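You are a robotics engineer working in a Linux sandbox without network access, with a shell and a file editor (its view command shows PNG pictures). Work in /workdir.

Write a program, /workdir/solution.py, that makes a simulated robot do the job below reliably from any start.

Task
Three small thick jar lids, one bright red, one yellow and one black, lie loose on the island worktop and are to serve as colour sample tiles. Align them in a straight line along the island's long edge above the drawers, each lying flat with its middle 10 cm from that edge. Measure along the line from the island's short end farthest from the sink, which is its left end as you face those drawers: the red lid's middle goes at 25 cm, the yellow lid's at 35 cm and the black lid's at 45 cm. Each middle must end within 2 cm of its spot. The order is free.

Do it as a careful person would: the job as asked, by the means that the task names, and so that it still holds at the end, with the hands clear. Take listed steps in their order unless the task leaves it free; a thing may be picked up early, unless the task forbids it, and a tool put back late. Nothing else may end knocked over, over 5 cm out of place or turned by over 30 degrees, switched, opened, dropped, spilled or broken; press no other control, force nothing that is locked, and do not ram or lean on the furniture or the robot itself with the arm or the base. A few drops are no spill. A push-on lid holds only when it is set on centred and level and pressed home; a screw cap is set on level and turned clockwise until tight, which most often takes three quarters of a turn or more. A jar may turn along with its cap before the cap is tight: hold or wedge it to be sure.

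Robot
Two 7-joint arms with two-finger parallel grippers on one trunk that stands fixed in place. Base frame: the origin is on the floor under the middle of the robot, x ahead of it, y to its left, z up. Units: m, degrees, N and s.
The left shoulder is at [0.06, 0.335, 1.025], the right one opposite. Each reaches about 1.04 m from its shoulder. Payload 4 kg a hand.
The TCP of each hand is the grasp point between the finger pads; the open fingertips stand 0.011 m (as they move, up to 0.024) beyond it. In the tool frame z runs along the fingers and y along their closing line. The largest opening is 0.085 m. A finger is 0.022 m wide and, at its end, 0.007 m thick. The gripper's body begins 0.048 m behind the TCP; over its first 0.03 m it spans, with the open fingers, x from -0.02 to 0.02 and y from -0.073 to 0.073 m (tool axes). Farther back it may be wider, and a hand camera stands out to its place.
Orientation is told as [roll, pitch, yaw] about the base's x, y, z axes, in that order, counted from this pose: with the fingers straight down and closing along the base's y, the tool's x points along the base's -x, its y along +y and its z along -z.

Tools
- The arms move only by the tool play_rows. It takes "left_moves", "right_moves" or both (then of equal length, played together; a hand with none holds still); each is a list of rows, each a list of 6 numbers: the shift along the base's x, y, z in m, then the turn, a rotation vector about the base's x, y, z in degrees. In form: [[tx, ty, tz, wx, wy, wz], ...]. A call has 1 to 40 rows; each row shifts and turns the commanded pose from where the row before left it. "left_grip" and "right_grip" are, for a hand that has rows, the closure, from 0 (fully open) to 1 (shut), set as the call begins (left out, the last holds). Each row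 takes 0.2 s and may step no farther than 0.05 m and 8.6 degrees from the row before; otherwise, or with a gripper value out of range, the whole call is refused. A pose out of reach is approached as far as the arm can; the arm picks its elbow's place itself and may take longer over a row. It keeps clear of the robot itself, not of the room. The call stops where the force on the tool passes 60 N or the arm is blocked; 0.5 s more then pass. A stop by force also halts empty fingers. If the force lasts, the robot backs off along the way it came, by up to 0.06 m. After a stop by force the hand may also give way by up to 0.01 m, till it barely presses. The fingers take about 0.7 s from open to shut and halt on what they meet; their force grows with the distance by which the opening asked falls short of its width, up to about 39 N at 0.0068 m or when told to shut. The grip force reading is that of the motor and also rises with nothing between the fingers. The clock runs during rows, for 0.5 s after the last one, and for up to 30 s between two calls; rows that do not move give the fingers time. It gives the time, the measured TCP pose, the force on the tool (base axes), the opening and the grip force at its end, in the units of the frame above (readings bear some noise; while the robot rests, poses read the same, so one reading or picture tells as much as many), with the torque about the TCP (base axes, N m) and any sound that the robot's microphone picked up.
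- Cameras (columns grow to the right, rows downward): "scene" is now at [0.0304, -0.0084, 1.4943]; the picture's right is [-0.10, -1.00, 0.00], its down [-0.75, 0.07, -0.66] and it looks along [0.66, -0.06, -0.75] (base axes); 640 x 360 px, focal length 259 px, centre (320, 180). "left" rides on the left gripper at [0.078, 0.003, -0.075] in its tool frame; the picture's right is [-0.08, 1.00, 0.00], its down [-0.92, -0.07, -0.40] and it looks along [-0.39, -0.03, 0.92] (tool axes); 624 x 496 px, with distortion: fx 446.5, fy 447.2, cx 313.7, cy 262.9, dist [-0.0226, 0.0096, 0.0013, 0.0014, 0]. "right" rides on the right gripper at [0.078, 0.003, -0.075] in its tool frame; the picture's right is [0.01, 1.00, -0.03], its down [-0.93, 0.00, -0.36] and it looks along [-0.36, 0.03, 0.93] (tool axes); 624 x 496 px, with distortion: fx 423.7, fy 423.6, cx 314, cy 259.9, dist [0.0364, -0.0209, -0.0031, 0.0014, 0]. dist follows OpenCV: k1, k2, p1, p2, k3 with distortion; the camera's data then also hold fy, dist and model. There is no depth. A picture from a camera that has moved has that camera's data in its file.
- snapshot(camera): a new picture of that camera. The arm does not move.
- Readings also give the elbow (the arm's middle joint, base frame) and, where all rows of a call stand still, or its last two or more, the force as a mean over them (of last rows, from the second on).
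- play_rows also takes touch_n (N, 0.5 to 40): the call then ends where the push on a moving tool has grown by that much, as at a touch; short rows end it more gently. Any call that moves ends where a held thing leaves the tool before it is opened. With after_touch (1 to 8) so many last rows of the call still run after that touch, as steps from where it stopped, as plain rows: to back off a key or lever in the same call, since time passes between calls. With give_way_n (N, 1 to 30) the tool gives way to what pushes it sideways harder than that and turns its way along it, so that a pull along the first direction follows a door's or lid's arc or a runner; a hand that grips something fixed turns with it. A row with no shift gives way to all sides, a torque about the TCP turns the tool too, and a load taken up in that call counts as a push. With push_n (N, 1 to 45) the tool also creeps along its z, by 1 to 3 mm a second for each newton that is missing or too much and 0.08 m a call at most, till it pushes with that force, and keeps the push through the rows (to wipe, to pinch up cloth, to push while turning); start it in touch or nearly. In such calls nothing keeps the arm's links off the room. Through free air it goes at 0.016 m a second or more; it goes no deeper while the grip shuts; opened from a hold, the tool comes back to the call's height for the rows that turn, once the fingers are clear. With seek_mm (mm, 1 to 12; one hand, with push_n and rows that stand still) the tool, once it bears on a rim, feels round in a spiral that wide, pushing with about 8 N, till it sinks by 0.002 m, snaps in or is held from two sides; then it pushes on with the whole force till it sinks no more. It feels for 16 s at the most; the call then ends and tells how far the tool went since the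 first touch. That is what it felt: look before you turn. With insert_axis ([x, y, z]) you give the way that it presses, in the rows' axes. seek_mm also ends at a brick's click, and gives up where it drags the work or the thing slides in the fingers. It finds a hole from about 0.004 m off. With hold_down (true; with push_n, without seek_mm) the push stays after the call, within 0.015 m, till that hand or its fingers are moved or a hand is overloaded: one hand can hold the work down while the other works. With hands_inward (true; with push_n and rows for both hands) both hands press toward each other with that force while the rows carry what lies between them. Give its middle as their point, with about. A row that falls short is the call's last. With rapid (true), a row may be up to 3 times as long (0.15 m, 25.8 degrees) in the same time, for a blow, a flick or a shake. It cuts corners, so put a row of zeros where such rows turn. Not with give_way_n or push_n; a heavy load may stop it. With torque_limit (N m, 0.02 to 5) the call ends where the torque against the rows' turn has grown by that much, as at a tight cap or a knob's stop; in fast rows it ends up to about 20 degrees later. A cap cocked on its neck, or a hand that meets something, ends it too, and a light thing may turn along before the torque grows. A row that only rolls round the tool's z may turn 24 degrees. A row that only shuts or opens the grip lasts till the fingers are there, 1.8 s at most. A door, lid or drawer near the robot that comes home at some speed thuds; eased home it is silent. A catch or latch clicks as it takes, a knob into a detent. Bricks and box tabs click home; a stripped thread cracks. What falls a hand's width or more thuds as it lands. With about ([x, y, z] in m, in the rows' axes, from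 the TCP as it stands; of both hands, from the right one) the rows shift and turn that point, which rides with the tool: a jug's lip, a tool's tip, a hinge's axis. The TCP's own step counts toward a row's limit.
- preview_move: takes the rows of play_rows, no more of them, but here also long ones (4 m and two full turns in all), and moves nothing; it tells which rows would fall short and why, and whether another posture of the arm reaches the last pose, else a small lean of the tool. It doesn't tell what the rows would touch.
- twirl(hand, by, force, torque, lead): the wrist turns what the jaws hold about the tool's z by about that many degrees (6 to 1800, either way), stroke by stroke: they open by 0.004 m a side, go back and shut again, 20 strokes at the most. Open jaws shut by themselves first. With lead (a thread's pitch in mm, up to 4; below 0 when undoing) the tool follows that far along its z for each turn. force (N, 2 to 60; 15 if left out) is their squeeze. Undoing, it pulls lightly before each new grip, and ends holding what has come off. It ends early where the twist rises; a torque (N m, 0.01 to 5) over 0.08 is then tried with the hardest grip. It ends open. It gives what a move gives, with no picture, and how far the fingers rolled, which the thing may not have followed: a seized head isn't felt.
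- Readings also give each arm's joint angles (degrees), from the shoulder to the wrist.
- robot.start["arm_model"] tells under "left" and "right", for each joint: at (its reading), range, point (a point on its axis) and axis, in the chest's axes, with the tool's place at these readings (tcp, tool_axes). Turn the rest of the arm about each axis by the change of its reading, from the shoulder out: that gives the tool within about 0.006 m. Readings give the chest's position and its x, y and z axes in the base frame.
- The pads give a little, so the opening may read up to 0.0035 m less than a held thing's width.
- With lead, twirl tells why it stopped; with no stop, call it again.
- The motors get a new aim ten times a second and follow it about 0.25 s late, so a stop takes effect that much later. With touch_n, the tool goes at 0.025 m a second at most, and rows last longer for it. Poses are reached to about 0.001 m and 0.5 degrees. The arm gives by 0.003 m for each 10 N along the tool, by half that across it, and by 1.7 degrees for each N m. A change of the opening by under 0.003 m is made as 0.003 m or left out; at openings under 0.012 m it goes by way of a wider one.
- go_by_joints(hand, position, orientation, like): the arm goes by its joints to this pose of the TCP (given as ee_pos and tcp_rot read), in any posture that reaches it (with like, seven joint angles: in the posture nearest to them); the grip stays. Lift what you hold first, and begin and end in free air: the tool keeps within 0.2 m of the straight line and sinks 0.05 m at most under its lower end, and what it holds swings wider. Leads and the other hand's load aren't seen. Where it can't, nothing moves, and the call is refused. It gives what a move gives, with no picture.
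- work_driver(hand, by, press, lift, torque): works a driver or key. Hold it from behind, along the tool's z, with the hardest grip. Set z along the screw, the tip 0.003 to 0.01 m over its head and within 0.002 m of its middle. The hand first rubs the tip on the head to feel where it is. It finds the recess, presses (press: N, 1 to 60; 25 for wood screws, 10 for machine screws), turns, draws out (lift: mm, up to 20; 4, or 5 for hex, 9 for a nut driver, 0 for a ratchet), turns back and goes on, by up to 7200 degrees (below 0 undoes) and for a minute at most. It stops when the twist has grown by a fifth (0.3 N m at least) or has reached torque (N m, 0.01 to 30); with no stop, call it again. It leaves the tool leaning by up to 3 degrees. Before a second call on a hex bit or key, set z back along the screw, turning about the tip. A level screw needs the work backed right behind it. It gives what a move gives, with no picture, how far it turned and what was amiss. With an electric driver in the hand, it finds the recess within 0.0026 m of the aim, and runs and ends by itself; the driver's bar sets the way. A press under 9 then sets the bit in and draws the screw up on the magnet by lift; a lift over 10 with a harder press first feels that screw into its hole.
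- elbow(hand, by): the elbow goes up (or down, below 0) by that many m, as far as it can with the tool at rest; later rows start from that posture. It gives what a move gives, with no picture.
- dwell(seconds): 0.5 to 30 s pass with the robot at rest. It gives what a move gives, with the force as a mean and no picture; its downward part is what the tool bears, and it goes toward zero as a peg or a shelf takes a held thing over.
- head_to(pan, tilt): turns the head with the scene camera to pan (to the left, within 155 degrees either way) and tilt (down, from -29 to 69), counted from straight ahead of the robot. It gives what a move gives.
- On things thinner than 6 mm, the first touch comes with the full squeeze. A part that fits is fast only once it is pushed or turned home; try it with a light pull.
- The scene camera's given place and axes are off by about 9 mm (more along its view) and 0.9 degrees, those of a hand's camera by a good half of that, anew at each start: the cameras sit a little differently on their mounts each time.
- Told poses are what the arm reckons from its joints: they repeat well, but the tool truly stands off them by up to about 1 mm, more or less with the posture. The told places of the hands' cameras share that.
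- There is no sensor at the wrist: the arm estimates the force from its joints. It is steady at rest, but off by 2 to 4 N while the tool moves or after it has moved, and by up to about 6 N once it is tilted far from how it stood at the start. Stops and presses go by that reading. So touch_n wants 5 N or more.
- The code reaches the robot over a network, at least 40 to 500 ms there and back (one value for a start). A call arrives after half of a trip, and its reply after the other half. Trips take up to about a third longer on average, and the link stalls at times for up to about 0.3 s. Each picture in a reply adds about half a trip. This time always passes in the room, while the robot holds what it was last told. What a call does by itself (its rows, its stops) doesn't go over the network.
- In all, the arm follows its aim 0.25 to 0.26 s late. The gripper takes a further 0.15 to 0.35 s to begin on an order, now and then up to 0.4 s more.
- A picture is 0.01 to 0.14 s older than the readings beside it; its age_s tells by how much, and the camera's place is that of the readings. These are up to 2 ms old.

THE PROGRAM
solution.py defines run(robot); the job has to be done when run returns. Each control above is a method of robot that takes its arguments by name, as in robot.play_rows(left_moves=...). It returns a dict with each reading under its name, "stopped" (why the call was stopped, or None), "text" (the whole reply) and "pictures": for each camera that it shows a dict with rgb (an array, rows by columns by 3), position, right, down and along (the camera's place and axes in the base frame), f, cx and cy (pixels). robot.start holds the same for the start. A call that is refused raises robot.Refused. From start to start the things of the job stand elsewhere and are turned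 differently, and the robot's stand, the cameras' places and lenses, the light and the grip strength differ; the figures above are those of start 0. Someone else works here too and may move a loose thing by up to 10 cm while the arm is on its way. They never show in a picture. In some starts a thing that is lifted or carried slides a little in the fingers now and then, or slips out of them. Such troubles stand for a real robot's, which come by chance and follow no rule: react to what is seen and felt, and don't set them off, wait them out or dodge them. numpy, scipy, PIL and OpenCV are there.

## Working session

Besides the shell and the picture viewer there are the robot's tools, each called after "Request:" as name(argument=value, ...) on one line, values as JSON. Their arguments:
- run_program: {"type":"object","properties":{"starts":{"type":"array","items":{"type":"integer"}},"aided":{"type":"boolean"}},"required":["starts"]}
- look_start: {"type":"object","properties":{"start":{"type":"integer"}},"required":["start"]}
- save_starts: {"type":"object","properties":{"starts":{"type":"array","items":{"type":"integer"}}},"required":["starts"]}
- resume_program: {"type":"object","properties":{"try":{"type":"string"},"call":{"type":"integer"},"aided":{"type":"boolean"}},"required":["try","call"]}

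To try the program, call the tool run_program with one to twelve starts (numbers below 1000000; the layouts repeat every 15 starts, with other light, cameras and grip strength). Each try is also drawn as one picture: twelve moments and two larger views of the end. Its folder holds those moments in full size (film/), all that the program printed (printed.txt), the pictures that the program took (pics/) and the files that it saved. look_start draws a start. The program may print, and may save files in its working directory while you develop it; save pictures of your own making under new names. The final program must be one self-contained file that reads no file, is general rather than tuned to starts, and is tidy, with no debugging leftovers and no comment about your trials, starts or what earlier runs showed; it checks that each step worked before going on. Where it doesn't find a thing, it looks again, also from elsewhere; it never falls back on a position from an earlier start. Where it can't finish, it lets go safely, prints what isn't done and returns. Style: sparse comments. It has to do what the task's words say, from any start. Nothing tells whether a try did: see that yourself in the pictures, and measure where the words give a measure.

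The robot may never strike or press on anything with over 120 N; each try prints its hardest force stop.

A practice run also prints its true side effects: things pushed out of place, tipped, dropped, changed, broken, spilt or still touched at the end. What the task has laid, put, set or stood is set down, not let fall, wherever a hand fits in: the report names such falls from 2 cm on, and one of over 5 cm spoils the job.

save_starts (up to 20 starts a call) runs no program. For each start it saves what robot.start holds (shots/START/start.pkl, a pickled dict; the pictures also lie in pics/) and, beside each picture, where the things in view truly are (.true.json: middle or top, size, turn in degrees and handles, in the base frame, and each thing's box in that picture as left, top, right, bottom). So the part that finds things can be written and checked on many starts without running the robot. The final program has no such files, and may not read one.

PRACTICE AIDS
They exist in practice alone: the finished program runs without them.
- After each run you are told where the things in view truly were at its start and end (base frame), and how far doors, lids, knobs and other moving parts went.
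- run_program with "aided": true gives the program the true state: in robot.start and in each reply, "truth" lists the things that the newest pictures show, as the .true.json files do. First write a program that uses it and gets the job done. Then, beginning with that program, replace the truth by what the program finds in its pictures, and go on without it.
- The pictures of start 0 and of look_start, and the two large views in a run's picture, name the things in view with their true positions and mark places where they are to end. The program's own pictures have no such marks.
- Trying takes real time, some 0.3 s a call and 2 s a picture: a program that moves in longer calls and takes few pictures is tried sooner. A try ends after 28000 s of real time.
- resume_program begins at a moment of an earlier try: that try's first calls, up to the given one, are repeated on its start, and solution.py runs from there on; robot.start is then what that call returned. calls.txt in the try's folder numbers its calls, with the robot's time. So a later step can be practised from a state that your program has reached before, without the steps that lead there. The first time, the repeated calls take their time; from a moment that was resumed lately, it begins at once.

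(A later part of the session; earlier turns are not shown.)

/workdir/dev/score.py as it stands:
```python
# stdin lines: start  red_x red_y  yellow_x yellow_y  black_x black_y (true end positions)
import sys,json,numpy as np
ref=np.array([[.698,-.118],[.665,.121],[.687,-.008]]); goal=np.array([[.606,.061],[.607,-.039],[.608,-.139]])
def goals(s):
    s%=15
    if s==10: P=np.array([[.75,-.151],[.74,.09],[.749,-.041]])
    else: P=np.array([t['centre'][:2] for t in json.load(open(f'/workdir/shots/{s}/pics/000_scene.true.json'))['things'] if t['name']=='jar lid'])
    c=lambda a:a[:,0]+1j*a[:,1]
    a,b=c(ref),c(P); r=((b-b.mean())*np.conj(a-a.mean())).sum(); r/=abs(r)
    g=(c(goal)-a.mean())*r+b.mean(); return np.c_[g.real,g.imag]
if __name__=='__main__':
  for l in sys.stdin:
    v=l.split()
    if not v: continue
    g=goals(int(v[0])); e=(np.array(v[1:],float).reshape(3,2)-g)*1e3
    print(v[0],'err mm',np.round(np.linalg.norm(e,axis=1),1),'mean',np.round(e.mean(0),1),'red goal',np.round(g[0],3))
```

Request:
run_program(starts=[200,201,202,203,204,205,206,207,208,209,210,211])

```text
start 200: the program ran to its end; ended at 127 s after 66 calls; force stops 0; side effects: none; picture: runs/013_start200/film.png
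truly, at the start (base frame, m): jar lid middle [0.707, -0.22, 0.897], turned -95.0 degrees; jar lid middle [0.697, 0.022, 0.897], turned -95.0 degrees; jar lid middle [0.706, -0.109, 0.897], turned -95.0 degrees
truly, at the end (base frame, m): jar lid middle [0.63, -0.034, 0.897], turned -76.0 degrees; jar lid middle [0.623, -0.134, 0.897], turned -101.0 degrees; jar lid middle [0.614, -0.233, 0.897], turned -104.0 degrees; trout print middle [0.91, -0.005, 0.892], its own corners [[0.765, 0.094, 0.892], [0.777, -0.121, 0.892], [1.056, -0.105, 0.892], [1.043, 0.11, 0.893]], 100% lying open; top tool cabinet drawer middle [0.764, -0.114, 0.763], slid to 0.0 (shut 0.0, open 0.475)
truly, parts that move: top tool cabinet drawer slides from 0 (shut) to 475 (open) mm: 0 at the start, 0 to 0 on the way, 0 at the end; second tool cabinet drawer slides from 0 (shut) to 475 (open) mm: 0 at the start, 0 to 0 on the way, 0 at the end; third tool cabinet drawer slides from 0 (shut) to 475 (open) mm: 0 at the start, 0 to 0 on the way, 0 at the end
Done: all three lids lie on their spots.

start 201: the program ran to its end; ended at 133 s after 66 calls; force stops 0; side effects: none; picture: runs/013_start201/film.png
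truly, at the start (base frame, m): jar lid middle [0.738, -0.203, 0.905], turned -95.0 degrees; jar lid middle [0.728, 0.039, 0.905], turned -95.0 degrees; jar lid middle [0.737, -0.092, 0.905], turned -95.0 degrees
truly, at the end (base frame, m): jar lid middle [0.663, -0.015, 0.905], turned -82.0 degrees; jar lid middle [0.655, -0.113, 0.905], turned -103.0 degrees; jar lid middle [0.646, -0.213, 0.905], turned -103.0 degrees; trout print middle [0.942, 0.011, 0.9], its own corners [[0.797, 0.111, 0.9], [0.808, -0.105, 0.9], [1.087, -0.09, 0.9], [1.075, 0.126, 0.9]], 100% lying open; top tool cabinet drawer middle [0.795, -0.097, 0.771], slid to 0.0 (shut 0.0, open 0.475)
truly, parts that move: top tool cabinet drawer slides from 0 (shut) to 475 (open) mm: 0 at the start, 0 to 0 on the way, 0 at the end; second tool cabinet drawer slides from 0 (shut) to 475 (open) mm: 0 at the start, 0 to 0 on the way, 0 at the end; third tool cabinet drawer slides from 0 (shut) to 475 (open) mm: 0 at the start, 0 to 0 on the way, 0 at the end
Looking again: stopped in row 12 (right hand): the held thing left the tool; the commanded pose is now the measured one
Done: all three lids lie on their spots.

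start 202: the program ran to its end; ended at 120 s after 66 calls; force stops 0; side effects: none; picture: runs/013_start202/film.png
truly, at the start (base frame, m): jar lid middle [0.7, -0.143, 0.912], turned -91.0 degrees; jar lid middle [0.673, 0.097, 0.912], turned -91.0 degrees; jar lid middle [0.691, -0.033, 0.912], turned -91.0 degrees
truly, at the end (base frame, m): jar lid middle [0.611, 0.038, 0.912], turned -77.0 degrees; jar lid middle [0.611, -0.064, 0.912], turned -99.0 degrees; jar lid middle [0.61, -0.164, 0.912], turned -99.0 degrees; trout print middle [0.888, 0.085, 0.907], its own corners [[0.735, 0.174, 0.907], [0.763, -0.04, 0.907], [1.04, -0.004, 0.907], [1.012, 0.21, 0.907]], 100% lying open; top tool cabinet drawer middle [0.749, -0.034, 0.778], slid to 0.0 (shut 0.0, open 0.475)
truly, parts that move: top tool cabinet drawer slides from 0 (shut) to 475 (open) mm: 0 at the start, 0 to 0 on the way, 0 at the end; second tool cabinet drawer slides from 0 (shut) to 475 (open) mm: 0 at the start, 0 to 0 on the way, 0 at the end; third tool cabinet drawer slides from 0 (shut) to 475 (open) mm: 0 at the start, 0 to 0 on the way, 0 at the end
Done: all three lids lie on their spots.

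start 203: the program ran to its end; ended at 194 s after 95 calls; force stops 0; side effects: none; picture: runs/013_start203/film.png
truly, at the start (base frame, m): jar lid middle [0.703, -0.029, 0.898], turned -84.0 degrees; jar lid middle [0.647, 0.206, 0.898], turned -84.0 degrees; jar lid middle [0.681, 0.079, 0.898], turned -84.0 degrees
truly, at the end (base frame, m): jar lid middle [0.594, 0.137, 0.898], turned 22.0 degrees; jar lid middle [0.605, 0.039, 0.898], turned -100.0 degrees; jar lid middle [0.615, -0.061, 0.898], turned -92.0 degrees; trout print middle [0.862, 0.219, 0.893], its own corners [[0.701, 0.29, 0.893], [0.753, 0.081, 0.893], [1.024, 0.148, 0.893], [0.971, 0.358, 0.893]], 100% lying open; top tool cabinet drawer middle [0.738, 0.085, 0.764], slid to 0.0 (shut 0.0, open 0.475)
truly, parts that move: top tool cabinet drawer slides from 0 (shut) to 475 (open) mm: 0 at the start, 0 to 0 on the way, 0 at the end; second tool cabinet drawer slides from 0 (shut) to 475 (open) mm: 0 at the start, 0 to 0 on the way, 0 at the end; third tool cabinet drawer slides from 0 (shut) to 475 (open) mm: 0 at the start, 0 to 0 on the way, 0 at the end
Looking again: stopped in row 5 (left hand): the held thing left the tool; the commanded pose is now the measured one
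Done: all three lids lie on their spots.

start 204: the program ran to its end; ended at 146 s after 63 calls; force stops 0; side effects: none; picture: runs/013_start204/film.png
truly, at the start (base frame, m): jar lid middle [0.729, -0.168, 0.905], turned -95.0 degrees; jar lid middle [0.72, 0.073, 0.905], turned -95.0 degrees; jar lid middle [0.729, -0.058, 0.905], turned -95.0 degrees
truly, at the end (base frame, m): jar lid middle [0.655, 0.018, 0.905], turned -78.0 degrees; jar lid middle [0.645, -0.083, 0.905], turned -109.0 degrees; jar lid middle [0.636, -0.18, 0.905], turned -103.0 degrees; trout print middle [0.933, 0.045, 0.9], its own corners [[0.788, 0.145, 0.9], [0.8, -0.07, 0.9], [1.078, -0.055, 0.901], [1.067, 0.16, 0.901]], 100% lying open; top tool cabinet drawer middle [0.786, -0.063, 0.771], slid to 0.0 (shut 0.0, open 0.475)
truly, parts that move: top tool cabinet drawer slides from 0 (shut) to 475 (open) mm: 0 at the start, 0 to 0 on the way, 0 at the end; second tool cabinet drawer slides from 0 (shut) to 475 (open) mm: 0 at the start, 0 to 0 on the way, 0 at the end; third tool cabinet drawer slides from 0 (shut) to 475 (open) mm: 0 at the start, 0 to 0 on the way, 0 at the end
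Done: all three lids lie on their spots.

start 205: the program ran to its end; ended at 137 s after 63 calls; force stops 0; side effects: none; picture: runs/013_start205/film.png
truly, at the start (base frame, m): jar lid middle [0.75, -0.151, 0.913], turned -95.0 degrees; jar lid middle [0.74, 0.09, 0.913], turned -95.0 degrees; jar lid middle [0.749, -0.041, 0.913], turned -95.0 degrees
truly, at the end (base frame, m): jar lid middle [0.672, 0.031, 0.913], turned -79.0 degrees; jar lid middle [0.665, -0.066, 0.913], turned -109.0 degrees; jar lid middle [0.656, -0.168, 0.913], turned -103.0 degrees; trout print middle [0.953, 0.063, 0.907], its own corners [[0.808, 0.163, 0.907], [0.82, -0.053, 0.907], [1.099, -0.037, 0.908], [1.086, 0.179, 0.908]], 100% lying open; top tool cabinet drawer middle [0.806, -0.046, 0.778], slid to 0.0 (shut 0.0, open 0.475)
truly, parts that move: top tool cabinet drawer slides from 0 (shut) to 475 (open) mm: 0 at the start, 0 to 0 on the way, 0 at the end; second tool cabinet drawer slides from 0 (shut) to 475 (open) mm: 0 at the start, 0 to 0 on the way, 0 at the end; third tool cabinet drawer slides from 0 (shut) to 475 (open) mm: 0 at the start, 0 to 0 on the way, 0 at the end
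Done: all three lids lie on their spots.

start 206: the program ran to its end; ended at 135 s after 67 calls; force stops 0; side effects: none; picture: runs/013_start206/film.png
truly, at the start (base frame, m): jar lid middle [0.77, -0.043, 0.9], turned -87.0 degrees; jar lid middle [0.727, 0.195, 0.9], turned -87.0 degrees; jar lid middle [0.754, 0.066, 0.9], turned -87.0 degrees
truly, at the end (base frame, m): jar lid middle [0.668, 0.13, 0.9], turned -78.0 degrees; jar lid middle [0.676, 0.031, 0.9], turned -100.0 degrees; jar lid middle [0.68, -0.071, 0.9], turned -97.0 degrees; trout print middle [0.942, 0.196, 0.895], its own corners [[0.785, 0.275, 0.895], [0.826, 0.063, 0.895], [1.1, 0.117, 0.895], [1.058, 0.329, 0.895]], 100% lying open; top tool cabinet drawer middle [0.811, 0.069, 0.766], slid to 0.0 (shut 0.0, open 0.475)
truly, parts that move: top tool cabinet drawer slides from 0 (shut) to 475 (open) mm: 0 at the start, 0 to 0 on the way, 0 at the end; second tool cabinet drawer slides from 0 (shut) to 475 (open) mm: 0 at the start, 0 to 0 on the way, 0 at the end; third tool cabinet drawer slides from 0 (shut) to 475 (open) mm: 0 at the start, 0 to 0 on the way, 0 at the end
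Done: all three lids lie on their spots.

start 207: the program ran to its end; ended at 103 s after 56 calls; force stops 0; side effects: none; picture: runs/013_start207/film.png
truly, at the start (base frame, m): jar lid middle [0.687, -0.126, 0.911], turned -91.0 degrees; jar lid middle [0.662, 0.115, 0.911], turned -91.0 degrees; jar lid middle [0.679, -0.016, 0.911], turned -91.0 degrees
truly, at the end (base frame, m): jar lid middle [0.601, 0.056, 0.911], turned -74.0 degrees; jar lid middle [0.599, -0.043, 0.911], turned -100.0 degrees; jar lid middle [0.595, -0.145, 0.911], turned -98.0 degrees; top tool cabinet drawer middle [0.737, -0.017, 0.777], slid to 0.0 (shut 0.0, open 0.475); trout print middle [0.877, 0.1, 0.906], its own corners [[0.726, 0.191, 0.906], [0.751, -0.023, 0.906], [1.028, 0.009, 0.906], [1.003, 0.224, 0.906]], 100% lying open
truly, parts that move: top tool cabinet drawer slides from 0 (shut) to 475 (open) mm: 0 at the start, 0 to 0 on the way, 0 at the end; second tool cabinet drawer slides from 0 (shut) to 475 (open) mm: 0 at the start, 0 to 0 on the way, 0 at the end; third tool cabinet drawer slides from 0 (shut) to 475 (open) mm: 0 at the start, 0 to 0 on the way, 0 at the end
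Done: all three lids lie on their spots.

start 208: the program ran to its end; ended at 136 s after 63 calls; force stops 0; side effects: none; picture: runs/013_start208/film.png
truly, at the start (base frame, m): jar lid middle [0.74, -0.122, 0.906], turned -89.0 degrees; jar lid middle [0.704, 0.117, 0.906], turned -89.0 degrees; jar lid middle [0.727, -0.012, 0.906], turned -89.0 degrees
truly, at the end (base frame, m): jar lid middle [0.647, 0.054, 0.906], turned -73.0 degrees; jar lid middle [0.648, -0.047, 0.906], turned -103.0 degrees; jar lid middle [0.648, -0.147, 0.906], turned -97.0 degrees; trout print middle [0.92, 0.112, 0.901], its own corners [[0.765, 0.196, 0.901], [0.799, -0.017, 0.9], [1.075, 0.028, 0.901], [1.04, 0.241, 0.901]], 100% lying open; top tool cabinet drawer middle [0.785, -0.011, 0.771], slid to 0.0 (shut 0.0, open 0.475)
truly, parts that move: top tool cabinet drawer slides from 0 (shut) to 475 (open) mm: 0 at the start, 0 to 0 on the way, 0 at the end; second tool cabinet drawer slides from 0 (shut) to 475 (open) mm: 0 at the start, 0 to 0 on the way, 0 at the end; third tool cabinet drawer slides from 0 (shut) to 475 (open) mm: 0 at the start, 0 to 0 on the way, 0 at the end
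Done: all three lids lie on their spots.

start 209: the program ran to its end; ended at 113 s after 56 calls; force stops 0; side effects: none; picture: runs/013_start209/film.png
truly, at the start (base frame, m): jar lid middle [0.713, -0.151, 0.896], turned -89.0 degrees; jar lid middle [0.68, 0.088, 0.896], turned -89.0 degrees; jar lid middle [0.701, -0.041, 0.896], turned -89.0 degrees
truly, at the end (base frame, m): jar lid middle [0.62, 0.024, 0.896], turned -72.0 degrees; jar lid middle [0.622, -0.075, 0.896], turned -99.0 degrees; jar lid middle [0.623, -0.176, 0.896], turned -98.0 degrees; trout print middle [0.895, 0.081, 0.891], its own corners [[0.74, 0.167, 0.891], [0.773, -0.047, 0.891], [1.049, -0.004, 0.892], [1.016, 0.209, 0.892]], 100% lying open; top tool cabinet drawer middle [0.759, -0.041, 0.762], slid to 0.0 (shut 0.0, open 0.475)
truly, parts that move: top tool cabinet drawer slides from 0 (shut) to 475 (open) mm: 0 at the start, 0 to 0 on the way, 0 at the end; second tool cabinet drawer slides from 0 (shut) to 475 (open) mm: 0 at the start, 0 to 0 on the way, 0 at the end; third tool cabinet drawer slides from 0 (shut) to 475 (open) mm: 0 at the start, 0 to 0 on the way, 0 at the end
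Done: all three lids lie on their spots.

start 210: the program ran to its end; ended at 104 s after 56 calls; force stops 0; side effects: none; picture: runs/013_start210/film.png
truly, at the start (base frame, m): jar lid middle [0.698, -0.118, 0.907], turned -89.0 degrees; jar lid middle [0.665, 0.121, 0.907], turned -89.0 degrees; jar lid middle [0.687, -0.009, 0.907], turned -89.0 degrees
truly, at the end (base frame, m): jar lid middle [0.606, 0.061, 0.907], turned -72.0 degrees; jar lid middle [0.606, -0.04, 0.907], turned -98.0 degrees; jar lid middle [0.608, -0.14, 0.907], turned -97.0 degrees; trout print middle [0.88, 0.113, 0.902], its own corners [[0.726, 0.199, 0.902], [0.759, -0.014, 0.902], [1.034, 0.027, 0.902], [1.002, 0.241, 0.902]], 100% lying open; top tool cabinet drawer middle [0.744, -0.008, 0.773], slid to 0.0 (shut 0.0, open 0.475)
truly, parts that move: top tool cabinet drawer slides from 0 (shut) to 475 (open) mm: 0 at the start, 0 to 0 on the way, 0 at the end; second tool cabinet drawer slides from 0 (shut) to 475 (open) mm: 0 at the start, 0 to 0 on the way, 0 at the end; third tool cabinet drawer slides from 0 (shut) to 475 (open) mm: 0 at the start, 0 to 0 on the way, 0 at the end
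Done: all three lids lie on their spots.

start 211: the program ran to its end; ended at 146 s after 73 calls; force stops 0; side effects: none; picture: runs/013_start211/film.png
truly, at the start (base frame, m): jar lid middle [0.735, -0.081, 0.898], turned -88.0 degrees; jar lid middle [0.696, 0.158, 0.898], turned -88.0 degrees; jar lid middle [0.721, 0.029, 0.898], turned -88.0 degrees
truly, at the end (base frame, m): jar lid middle [0.638, 0.094, 0.898], turned -72.0 degrees; jar lid middle [0.641, -0.007, 0.898], turned -103.0 degrees; jar lid middle [0.644, -0.106, 0.898], turned -98.0 degrees; trout print middle [0.911, 0.156, 0.893], its own corners [[0.755, 0.238, 0.893], [0.793, 0.025, 0.893], [1.068, 0.074, 0.894], [1.03, 0.287, 0.894]], 100% lying open; top tool cabinet drawer middle [0.779, 0.031, 0.764], slid to 0.0 (shut 0.0, open 0.475)
truly, parts that move: top tool cabinet drawer slides from 0 (shut) to 475 (open) mm: 0 at the start, 0 to 0 on the way, 0 at the end; second tool cabinet drawer slides from 0 (shut) to 475 (open) mm: 0 at the start, 0 to 0 on the way, 0 at the end; third tool cabinet drawer slides from 0 (shut) to 475 (open) mm: 0 at the start, 0 to 0 on the way, 0 at the end
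Done: all three lids lie on their spots.
```

```bash
cd /workdir && python dev/score.py <<'E'
200 .63 -.034 .623 -.134 .614 -.233
201 .663 -.015 .655 -.113 .646 -.213
202 .611 .038 .611 -.064 .61 -.164
203 .594 .137 .605 .039 .615 -.061
204 .655 .018 .645 -.083 .636 -.18
205 .672 .031 .665 -.066 .656 -.168
206 .668 .13 .676 .031 .68 -.071
207 .601 .056 .599 -.043 .595 -.145
208 .647 .054 .648 -.047 .648 -.147
209 .62 .024 .622 -.075 .623 -.176
210 .606 .061 .606 -.04 .608 -.14
211 .638 .094 .641 -.007 .644 -.106
E
cat > dev/last.py <<'E'
import sys,glob,cv2,numpy as np
ims=[]
for d in sorted(glob.glob('runs/'+sys.argv[1]+'_*')):
    f=max(glob.glob(d+'/pics/*.png'),key=lambda f:int(f.split('/')[-1].split('_')[0]))
    im=cv2.imread(f); cv2.putText(im,d[9:],(10,30),0,1,(0,0,255),2); ims.append(cv2.resize(im,None,fx=.66,fy=.66,interpolation=cv2.INTER_AREA))
while len(ims)%4: ims.append(ims[0]*0)
cv2.imwrite('dev/m.png',np.vstack([np.hstack(ims[i:i+4]) for i in range(0,len(ims),4)]))
E
python dev/last.py 013; for d in runs/013_*; do echo $d $(ls $d/pics/*.png | wc -l); done; cut -c1-150 runs/013_start211/calls.txt | tail -75 | head -60
```

```text
200 err mm [2.8 2.  1.7] mean [-1.4 -1.5] red goal [ 0.632 -0.033]
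201 err mm [0.7 2.2 1.8] mean [-0.1  1.5] red goal [ 0.663 -0.016]
202 err mm [1.3 2.3 2.4] mean [-0.1 -1.6] red goal [0.612 0.038]
203 err mm [3.3 1.9 2.4] mean [ 0.  -2.5] red goal [0.594 0.14 ]
204 err mm [1.1 2.8 1.3] mean [-1.  -1.1] red goal [0.655 0.019]
205 err mm [5.8 2.8 5. ] mean [-2.4 -3.8] red goal [0.675 0.036]
206 err mm [3.2 1.3 3.4] mean [-0.9 -2.2] red goal [0.67  0.132]
207 err mm [0.9 0.6 2.2] mean [-0.1 -0.9] red goal [0.601 0.057]
208 err mm [2.5 3.1 3.7] mean [-0.1 -2.7] red goal [0.646 0.056]
209 err mm [4.1 3.  4. ] mean [ 0.  -3.7] red goal [0.621 0.028]
210 err mm [0.  1.4 1. ] mean [-0.3 -0.7] red goal [0.606 0.061]
211 err mm [2.1 3.3 2.6] mean [-0.9 -2.5] red goal [0.638 0.096]
runs/013_start200 20
runs/013_start201 20
runs/013_start202 20
runs/013_start203 24
runs/013_start204 18
runs/013_start205 18
runs/013_start206 20
runs/013_start207 18
runs/013_start208 18
runs/013_start209 18
runs/013_start210 18
runs/013_start211 20
1 6.8 s go_by_joints
2 14.1 s go_by_joints
3 17.0 s play_rows
4 17.2 s snapshot
5 19.9 s play_rows
6 20.1 s snapshot
7 22.9 s play_rows
8 23.1 s snapshot
9 26.4 s play_rows
10 26.6 s snapshot
11 28.8 s play_rows
12 29.0 s snapshot
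13 31.8 s go_by_joints
14 34.7 s play_rows
15 34.9 s snapshot
16 37.8 s play_rows
17 38.0 s snapshot
18 41.8 s play_rows
19 42.0 s snapshot
20 45.0 s play_rows
21 47.6 s play_rows
22 48.9 s play_rows
23 50.4 s play_rows
24 52.5 s play_rows
25 54.4 s play_rows
26 54.6 s snapshot
27 57.0 s play_rows
28 58.9 s play_rows
29 60.6 s play_rows
30 63.3 s play_rows
31 65.4 s play_rows
32 67.7 s play_rows
33 69.8 s play_rows
34 70.0 s snapshot
35 72.9 s go_by_joints
36 76.4 s play_rows
37 79.0 s play_rows
38 80.4 s play_rows
39 81.9 s play_rows
40 84.0 s play_rows
41 85.9 s play_rows
42 86.0 s snapshot
43 88.4 s play_rows
44 90.7 s play_rows
45 92.4 s play_rows
46 95.5 s play_rows
47 97.5 s play_rows
48 100.0 s play_rows
49 102.1 s play_rows
50 102.3 s snapshot
51 104.7 s play_rows
52 104.9 s snapshot
53 107.2 s play_rows
54 109.1 s play_rows
55 110.8 s play_rows
56 112.3 s play_rows
57 114.4 s play_rows
58 116.7 s play_rows
59 118.9 s play_rows
60 119.0 s snapshot
```

View /workdir/dev/m.png

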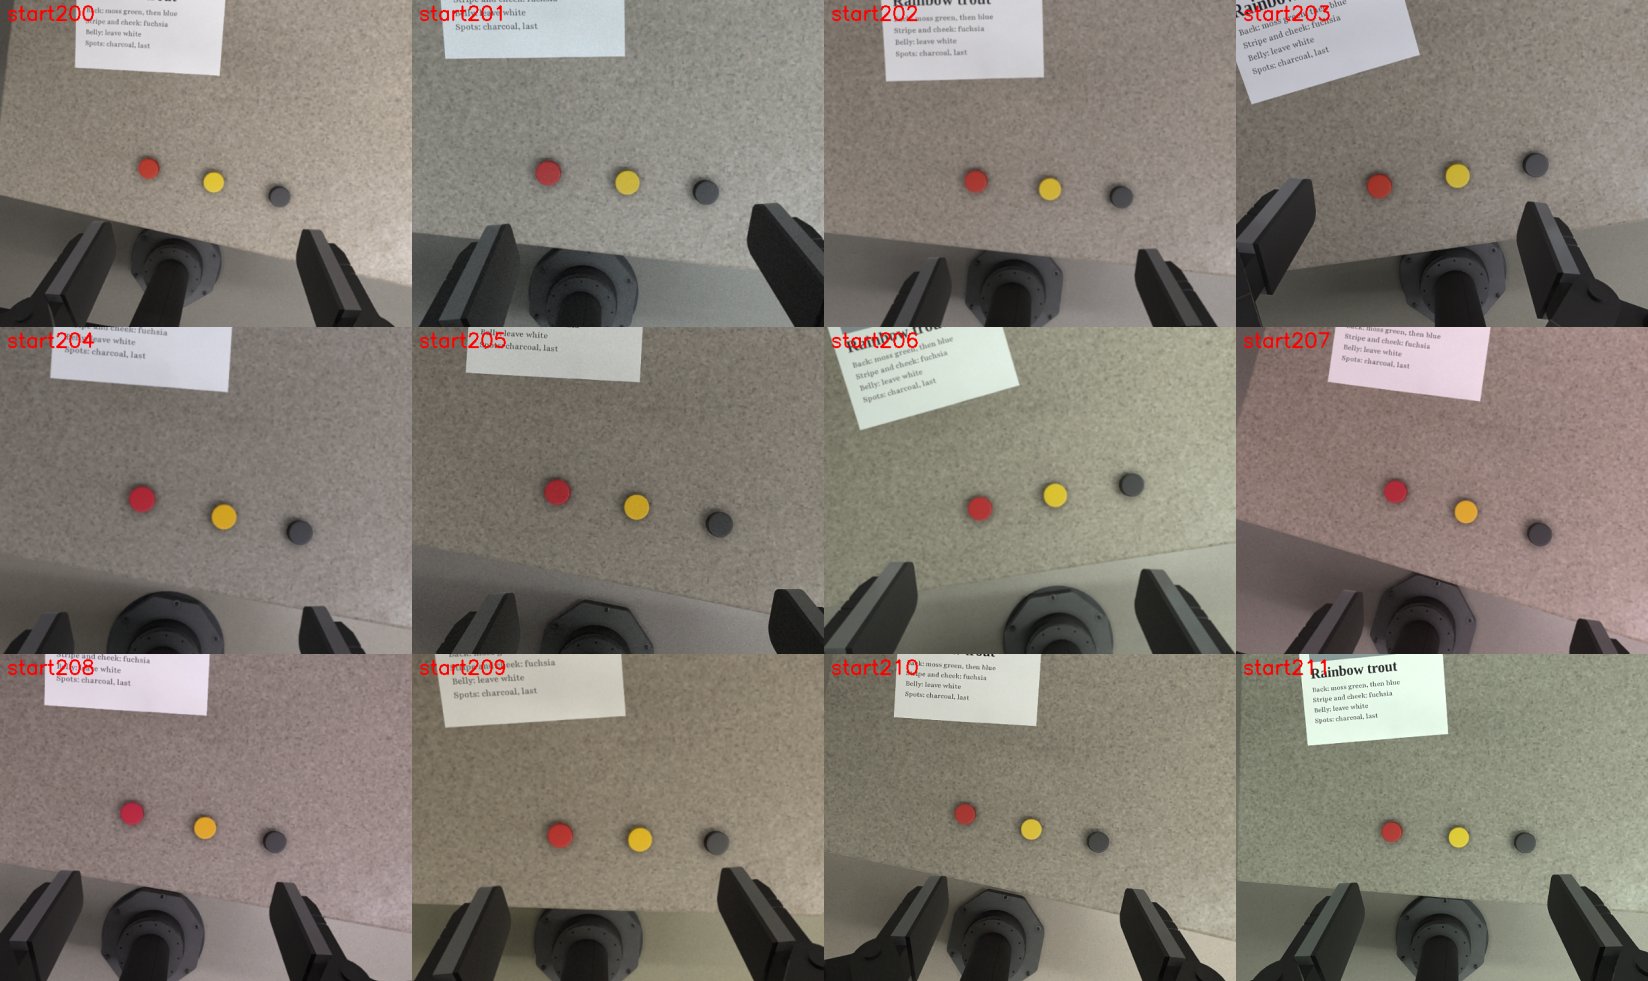

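```bash
cd /workdir && diff solution.py dev/main.py && cat solution.py | sed -n 1,420p
```

```text
"""Lay three jar lids in a row along the front edge of the island worktop."""
from collections import namedtuple
from contextlib import suppress
from itertools import combinations, product

import cv2
import numpy as np
from scipy.optimize import least_squares
from scipy.spatial.transform import Rotation

# Worktop coordinates: (from the left end, from the front edge).
SPOTS = {"red": (0.25, 0.10), "yellow": (0.35, 0.10), "black": (0.45, 0.10)}
NEAR_LOOKS = ((0.33, 0.12), (0.2, 0.2), (0.48, 0.2), (0.35, 0.05))
FAR_LOOKS = ((0.1, 0.08), (0.12, 0.38), (0.38, 0.38), (0.65, 0.35), (0.7, 0.1))
TOLERANCE = 0.008
ATTEMPTS = 24
SEARCHES = 3
TURNS_PER_LID = 4

TINTS = {"red": (1, -1, 0), "yellow": (0, 1, -1), "black": (-0.5, -0.5, 0)}
LID_RADIUS = 0.015
LID_HEIGHT = 0.011
RIM_HEIGHT = 0.008
RIM_RADII_MM = range(13, 19)
EDGE_ROUNDING = 0.0025
WORK_RADIUS = 1.1

SIDES = {"left": 1, "right": -1}
FULL_OPENING = 0.085
WIDE_OPENING = 2 * LID_RADIUS + 0.026
LOOSE_OPENING = 2 * LID_RADIUS + 0.008
GRIP_OPENING = 2 * LID_RADIUS - 0.009
FINGER_REACH = 0.024
FINGER_HALF_WIDTH = 0.011
TIP_CLEARANCE = 0.0032
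CARRY_HEIGHT = 0.025
TRAVEL_HEIGHT = 0.08
TOUCH_FORCE = 7
LEANS = range(15, 46, 5)
TURN_LEANS = range(60, -31, -3)

UP = np.array([0.0, 0.0, 1.0])
FINGERS_DOWN = np.diag([-1.0, 1.0, -1.0])

Lid = namedtuple("Lid", "xy upside_down")
Patch = namedtuple("Patch", "xy width across")


class Failure(Exception):
    """A step did not work."""


def distance(a, b):
    return float(np.linalg.norm(np.subtract(a, b)))


def direction(degrees):
    return np.array([np.cos(np.radians(degrees)), np.sin(np.radians(degrees))])


def grid(first, second):
    return np.stack(np.meshgrid(first, second, indexing="ij"), axis=-1)


def blur(image, sigma):
    return cv2.GaussianBlur(image, (0, 0), sigma)


class View:
    """A hand camera's picture; `error` corrects its told pose (turn, shift, in its own axes)."""

    def __init__(self, camera, picture, error):
        self.camera, self.error = camera, error
        self.image = np.log(np.asarray(picture["rgb"], np.float32) + 8)
        self.told_axes = np.column_stack([picture[k] for k in ("right", "down", "along")])
        self.told_position = np.asarray(picture["position"], float)
        self.focal = np.array([picture["f"], picture.get("fy", picture["f"])])
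        self.centre = np.array([picture["cx"], picture["cy"]])
        self.dist = np.asarray(picture.get("dist", np.zeros(5)), float)

    def pose(self):
        return (self.told_position + self.told_axes @ self.error[3:],
                self.told_axes @ cv2.Rodrigues(self.error[:3])[0])

    def undistort(self, pixels):
        seen = (np.reshape(pixels, (-1, 1, 2)) - self.centre) / self.focal
        return cv2.undistortPoints(seen, np.eye(3), self.dist).reshape(-1, 2)

    def on_plane(self, rays, z):
        position, axes = self.pose()
        along = rays @ axes[:, :2].T + axes[:, 2]
        return position[:2] + along[:, :2] * (z - position[2]) / along[:, 2:]

    def sample(self, points, z):
        """Log colours at a grid of points of a level plane, and which of them are in view."""
        position, axes = self.pose()
        local = (points - position[:2]) @ axes[:2] + (z - position[2]) * axes[2]
        depth = np.maximum(local[..., 2], 1e-3)
        x, y = np.clip(local[..., 0] / depth, -1.2, 1.2), np.clip(local[..., 1] / depth, -1.2, 1.2)
        k1, k2, p1, p2, k3 = self.dist
        r2 = x * x + y * y
        radial = 1 + r2 * (k1 + r2 * (k2 + r2 * k3))
        col = (x * radial + 2 * p1 * x * y + p2 * (r2 + 2 * x * x)) * self.focal[0] + self.centre[0]
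        row = (y * radial + 2 * p2 * x * y + p1 * (r2 + 2 * y * y)) * self.focal[1] + self.centre[1]
        rows, cols = self.image.shape[:2]
        seen = (col > 3) & (col < cols - 4) & (row > 3) & (row < rows - 4)
        return cv2.remap(self.image, np.float32(col), np.float32(row), cv2.INTER_LINEAR,
                         borderMode=cv2.BORDER_REPLICATE), seen

    def features(self):
        grey = self.image.mean(axis=2)
        speckle = np.uint8(np.clip(128 + 900 * (blur(grey, 0.7) - blur(grey, 8)), 0, 255))
        points, descriptors = cv2.SIFT_create(2500).detectAndCompute(speckle, None)
        if len(points) < 20:
            raise Failure(f"the {self.camera} camera shows no detail")
        return self.undistort([p.pt for p in points]), descriptors


class Worktop:
    """The worktop's height and corner, and the cameras' mounting errors, from overlapping views."""

    def __init__(self):
        self.mounts = {hand: np.zeros(6) for hand in SIDES}
        self.features = {}
        self.links = []
        self.z = self.corner = self.turn = None

    @staticmethod
    def axes(turn):
        return np.array([direction(turn - 90), direction(turn)])

    def to_base(self, place):
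        return self.corner + np.asarray(place) @ self.axes(self.turn)

    def from_base(self, xy):
        return (xy - self.corner) @ self.axes(self.turn).T

    def add(self, view):
        """Match the view's speckle with that of the earlier views; True if any fits."""
        rays, descriptors = view.features()
        known = len(self.links)
        for other, (other_rays, other_descriptors) in self.features.items():
            if distance(view.told_position, other.told_position) < 0.04:
                continue
            pairs = cv2.BFMatcher().knnMatch(descriptors, other_descriptors, k=2)
            good = [best for best, second in pairs if best.distance < 0.8 * second.distance]
            a, b = rays[[m.queryIdx for m in good]], other_rays[[m.trainIdx for m in good]]
            gap = view.on_plane(a, 0) - other.on_plane(b, 0)
            closing = gap - view.on_plane(a, 1) + other.on_plane(b, 1)
            heights = (gap * closing).sum(axis=1) / ((closing ** 2).sum(axis=1) + 1e-12)
            raised = np.flatnonzero((heights > 0.5) & (heights < view.told_position[2] - 0.14))
            if len(raised) < 30:
                continue
            plane, inliers = cv2.findHomography(a[raised], b[raised], cv2.RANSAC, 0.004)
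            if plane is not None and inliers.sum() >= 30:
                flat = raised[inliers.ravel() > 0]
                some = flat[np.linspace(0, len(flat) - 1, 30).astype(int)]
                self.links.append((view, a[some], other, b[some], np.median(heights[flat])))
        self.features[view] = rays, descriptors
        return len(self.links) > known

    def calibrate(self):
        """Find the height and the camera errors at which all matches meet on one level plane."""
        if not self.links:
            raise Failure("the worktop was not seen")
        mount_scale = np.repeat([0.01, 0.005], 3)
        pose_scale = np.repeat([0.0015, 0.0005], 3)

        def residuals(x):
            self.z = x[0]
            errors = x[1:].reshape(-1, 6)
            self.mounts = dict(zip(self.mounts, errors[:2] * mount_scale))
            for view, own in zip(self.features, errors[2:] * pose_scale):
                view.error = self.mounts[view.camera] + own
            gaps = [v.on_plane(a, self.z) - w.on_plane(b, self.z) for v, a, w, b, _ in self.links]
            return np.concatenate([np.ravel(gaps) / 0.0007, x[1:]])

        guess = np.zeros(13 + 6 * len(self.features))
        guess[0] = np.median([link[-1] for link in self.links])
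        fit = least_squares(residuals, guess, loss="soft_l1", f_scale=2, x_scale="jac", max_nfev=40)
        if np.median(np.abs(residuals(fit.x))) > 2:
            raise Failure("the views of the worktop do not agree")

    def evidence(self, points):
        """Above 0 where the views show the same speckle at worktop height, else below 0."""
        layers = []
        for view in self.features:
            image, seen = view.sample(points, self.z)
            grey = image.mean(axis=2)
            speckle = blur(grey, 0.6) - blur(grey, 1.8)
            layers.append((speckle / np.sqrt(blur(speckle ** 2, 2) + 1e-5), np.float32(seen)))
        agreement, pairs = np.zeros((2, *points.shape[:2]), np.float32)
        for (a, seen_a), (b, seen_b) in combinations(layers, 2):
            agreement += a * b * seen_a * seen_b
            pairs += seen_a * seen_b
        return np.clip(blur(agreement / np.maximum(pairs, 1), 1.5) - 0.25, -0.2, 0.2) * (pairs > 0)

    def find_corner(self):
        """Fit the front and left edges; True if both were seen with free space beyond them."""
        step = 0.002
        points = grid(np.arange(0.1, 1.1, step), np.arange(-0.6, 1.0, step))
        evidence = self.evidence(points)
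        places, weights = points[evidence != 0], evidence[evidence != 0]
        best = -np.inf
        for turn in np.arange(-35, 35.1, 1.0):
            cells = np.round(places @ self.axes(turn).T / step).astype(int)
            far = cells.max(axis=0)
            cells = far - cells
            shape = cells.max(axis=0) + 1
            sums = np.bincount(np.ravel_multi_index(cells.T, shape), weights, shape.prod())
            sums = sums.reshape(shape).cumsum(axis=0).cumsum(axis=1)
            if sums.max() > best:
                best, self.turn = sums.max(), turn
                self.corner = (far - np.unravel_index(sums.argmax(), shape)) * step @ self.axes(turn)
        local = self.from_base(places)
        for across, along in (local.T, local.T[::-1]):
            beside = (along > 0) & (along < 0.2)
            for side in (1, -1):
                strip = weights[beside & (np.abs(across - side * 0.02) < 0.01)]
                if (side * strip > 0).sum() * step ** 2 < 0.6 * 0.2 * 0.02:
                    return False
        self.sharpen_corner()
        return True

    def sharpen_corner(self):
        """Move both edges onto the strongest straight step in colour close to them."""
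        offsets = np.arange(-0.012, 0.0121, 0.0005)
        front = grid(np.arange(540) * 0.001 + 0.01, offsets)
        left = grid(np.arange(300) * 0.001 + 0.01, offsets)[..., ::-1]
        fits = []
        for turn in self.turn + np.arange(-2, 2.01, 0.1):
            strength = np.zeros((2, len(offsets)))
            for view, (edge, strip) in product(self.features, enumerate((left, front))):
                image, seen = view.sample(self.corner + strip @ self.axes(turn), self.z)
                pieces = image.reshape(-1, 30, len(offsets), 3).mean(axis=1)
                whole = seen.reshape(len(pieces), -1).all(axis=1)
                steps = np.linalg.norm(np.gradient(pieces, axis=1), axis=2)[whole]
                strength[edge] += (steps / (steps.mean(axis=1, keepdims=True) + 0.005)).sum(axis=0)
            fits.append((strength.max(axis=1).sum(), turn, offsets[strength.argmax(axis=1)]))
        _, self.turn, shift = max(fits, key=lambda fit: fit[0])
        self.corner = self.corner + (shift - EDGE_ROUNDING) @ self.axes(self.turn)


def edge_maps(image, seen, normals):
    """For each normal, how clearly the colour steps across it, from 0 to 1."""
    first, second = np.gradient(blur(image, 0.7), axis=(0, 1))
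    aa, ab, bb = np.sum([first * first, first * second, second * second], axis=3)
    grain = 2 * float(np.median(np.sqrt(aa + bb)[seen])) + 0.01
    for a, b in normals.astype(np.float32):
        across = a * a * aa + 2 * a * b * ab + b * b * bb
        step = np.maximum(np.sqrt(np.abs(across)) - 1.5 * np.sqrt(np.abs(aa + bb - across)), 0)
        yield step / (step + grain) * seen


def colour_name(face):
    """Name a lid's face from its log colours relative to the worktop."""
    red, green, blue = face.T
    is_red = (red - green > 0.25) & (green - blue < 0.6 * (red - green))
    is_yellow = (green - blue > 0.25) & (red - green > -0.2) & ~is_red
    is_black = (face.mean(axis=1) < -0.12) & ~is_red & ~is_yellow
    share, name = max((is_red.mean(), "red"), (is_yellow.mean(), "yellow"), (is_black.mean(), "black"))
    return name if share > 0.6 else None


def is_hollow(view, xy, z):
    """Whether a wall darker than the lid's middle runs round most of its inside."""
    radii = np.linspace(0, 0.8 * LID_RADIUS, 13)
    spokes = direction(np.arange(0, 360, 3)).T[:, None] * radii[:, None]
    sectors = view.sample(xy + spokes, z)[0][..., 0].reshape(12, -1, len(radii)).mean(axis=1)
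    return sectors[:, :5].mean() - np.percentile(sectors[:, 7:].min(axis=1), 65) > 0.095


def top_view(view, worktop, height):
    """A millimetre grid of points, their colours relative to the worktop, and which are usable."""
    span = np.arange(-400, 400) * 0.001
    points = view.on_plane(np.zeros((1, 2)), worktop.z)[0] + grid(span, span)
    image, seen = view.sample(points, worktop.z + height)
    camera = view.told_position
    seen &= np.linalg.norm(points - camera[:2], axis=2) < 1.1 * (camera[2] - worktop.z)
    seen &= np.linalg.norm(points, axis=2) < WORK_RADIUS
    seen &= worktop.from_base(points).min(axis=2) > -0.02
    if seen.sum() < 2000:
        raise Failure("the worktop is not in view")
    crop = np.ix_(seen.any(axis=1), seen.any(axis=0))
    return points[crop], image[crop] - np.median(image[seen], axis=0), seen[crop]


def find_lids(view, worktop):
    """The clearest flat-lying disc of each colour on the worktop, found by its round rim."""
    points, image, seen = top_view(view, worktop, RIM_HEIGHT)
    normals = direction(np.arange(0, 360, 12)).T
    scores = np.zeros((len(RIM_RADII_MM), *seen.shape), np.float32)
    for normal, edge in zip(normals, edge_maps(image, seen, normals)):
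        for score, radius in zip(scores, RIM_RADII_MM):
            shift = np.column_stack([np.eye(2), -radius * normal[::-1]])
            score += cv2.warpAffine(edge, shift, edge.shape[::-1]) / len(normals)
    best = scores.max(axis=0)
    inset = cv2.distanceTransform(np.pad(np.uint8(seen), 1), cv2.DIST_L2, 3)[1:-1, 1:-1]
    peaks = (best > 0.58) & (best == cv2.dilate(best, np.ones((25, 25))))
    peaks &= inset > max(RIM_RADII_MM)
    lids = {}
    for peak in sorted(zip(*np.nonzero(peaks)), key=lambda peak: -best[peak]):
        xy = points[peak]
        colour = colour_name(image[np.linalg.norm(points - xy, axis=2) < 0.8 * LID_RADIUS])
        if colour and colour not in lids:
            lids[colour] = Lid(xy, is_hollow(view, xy, worktop.z + RIM_HEIGHT))
    return lids


def find_patch(view, worktop, colour, near, within):
    """The most sharply outlined patch of that colour that could be a lid, lying or standing."""
    points, image, seen = top_view(view, worktop, LID_RADIUS)
    tint = blur(image @ np.float32(TINTS[colour]), 0.8)
    slope = np.hypot(*np.gradient(tint))
    best, sharpest = None, 0.06
    for level in np.arange(0.2, 1.6, 0.1):
        mask = np.uint8((tint > level) | ~seen)
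        for outline in cv2.findContours(mask, cv2.RETR_LIST, cv2.CHAIN_APPROX_NONE)[0]:
            if not 200 < cv2.contourArea(outline) < 900:
                continue
            cols, rows = outline[:, 0].T
            xy, sides, angle = cv2.minAreaRect(np.float32(points[rows, cols]))
            if distance(xy, near) > within or abs(max(sides) - 2 * LID_RADIUS) > 0.006:
                continue
            sharpness = np.percentile(slope[rows, cols], 25)
            core = image[np.linalg.norm(points - xy, axis=2) < 0.004]
            if sharpness > sharpest and colour_name(core) == colour:
                across = direction(angle + 90 * (sides[0] > sides[1]))
                best, sharpest = Patch(np.array(xy), min(sides), across), sharpness
    return best


def tool_axes(heading, lean):
    """Fingers leaning out toward the heading, with the camera on their far side."""
    ahead = np.append(direction(heading), 0)
    cos, sin = direction(lean)
    x, z = cos * ahead + sin * UP, sin * ahead - cos * UP
    return np.column_stack([x, np.cross(z, x), z])


def tip_offset(axes):
    """From the TCP to the lowest edge of the fingertips."""
    return axes @ [-np.sign(axes[2, 0]) * FINGER_HALF_WIDTH, 0, FINGER_REACH]


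def grasp_pose(xy, tip_z, heading, lean):
    """The more the fingers lean, the nearer to their lowest edge the lid's middle is taken."""
    axes = tool_axes(heading, lean)
    tip = xy - direction(heading) * FINGER_HALF_WIDTH * max(1 - lean / 45, 0)
    return np.append(tip, tip_z) - tip_offset(axes), axes


def pivot_pose(middle, hold, heading, lean):
    """The pose that brings the point `hold` of the tool frame to `middle`."""
    axes = tool_axes(heading, lean)
    return middle - axes @ hold, axes


class Arms:
    """Moves one hand at a time while the other waits at its own side."""

    def __init__(self, robot):
        self.robot, self.state = robot, robot.start
        self.hand, self.gripping, self.pressed_by = "left", False, 0
        self.shoulder, self.arm_length, self.hand_length, self.camera = {}, {}, {}, {}
        for hand in SIDES:
            model, picture = robot.start["arm_model"][hand], robot.start["pictures"][hand]
            shoulder, elbow, wrist = model["point"][1::2]
            self.shoulder[hand] = np.add(robot.start["chest position"], shoulder)
            self.arm_length[hand] = distance(shoulder, elbow) + distance(elbow, wrist)
            self.hand_length[hand] = distance(wrist, model["tcp"])
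            position, axes = self.pose(hand)
            self.camera[hand] = axes.T @ (picture["position"] - position), axes.T @ picture["along"]

    def pose(self, hand=None):
        hand = hand or self.hand
        turn = Rotation.from_euler("xyz", self.state[f"{hand}_tcp_rot"], degrees=True)
        return np.array(self.state[f"{hand}_ee_pos"]), turn.as_matrix() @ FINGERS_DOWN

    def tip_z(self):
        position, axes = self.pose()
        return (position + tip_offset(axes))[2]

    def opening(self):
        return self.state[f"{self.hand}_grip_width"]

    def bearing(self, hand, xy):
        x, y = xy - self.shoulder[hand][:2]
        return np.degrees(np.arctan2(y, x))

    def reaches(self, hand, position, axes):
        wrist = position - self.hand_length[hand] * axes[:, 2]
        return 0.45 < distance(wrist, self.shoulder[hand]) / self.arm_length[hand] < 0.975

    def move(self, *poses, speed=0.2, opening=None, touch=False, slack=0.012):
        """Go through the poses; with touch, a contact ends the move and the result is False."""
        rows, (position, axes) = [], self.pose()
        # Rows count from the commanded pose, which lies beyond the measured one while pressing.
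        position, self.pressed_by = position + self.pressed_by, 0
        for goal, goal_axes in poses:
            shift = goal - position
            turn = Rotation.from_matrix(goal_axes @ axes.T).as_rotvec(degrees=True)
            count = int(max(np.linalg.norm(shift) / (0.2 * speed), np.linalg.norm(turn) / 8)) + 1
            rows += [(np.append(shift, turn) / count).tolist()] * count
            position, axes = goal, goal_axes
        rows += [[0.0] * 6] * 2
        options = {"touch_n": TOUCH_FORCE} if touch else {}
        if opening is not None:
            options[f"{self.hand}_grip"] = float(1 - opening / FULL_OPENING)
            rows += [[0.0] * 6] * (6 - len(rows))
            self.gripping = opening == GRIP_OPENING
        for first in range(0, len(rows), 40):
            options[f"{self.hand}_moves"] = rows[first:first + 40]
            self.state = self.robot.play_rows(**options)
            if self.state["stopped"] and touch:
                return False
            if self.state["stopped"]:
                raise Failure(self.state["stopped"])
        if distance(self.pose()[0], position) > slack:
            raise Failure(f"the {self.hand} hand fell short of its goal")
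```

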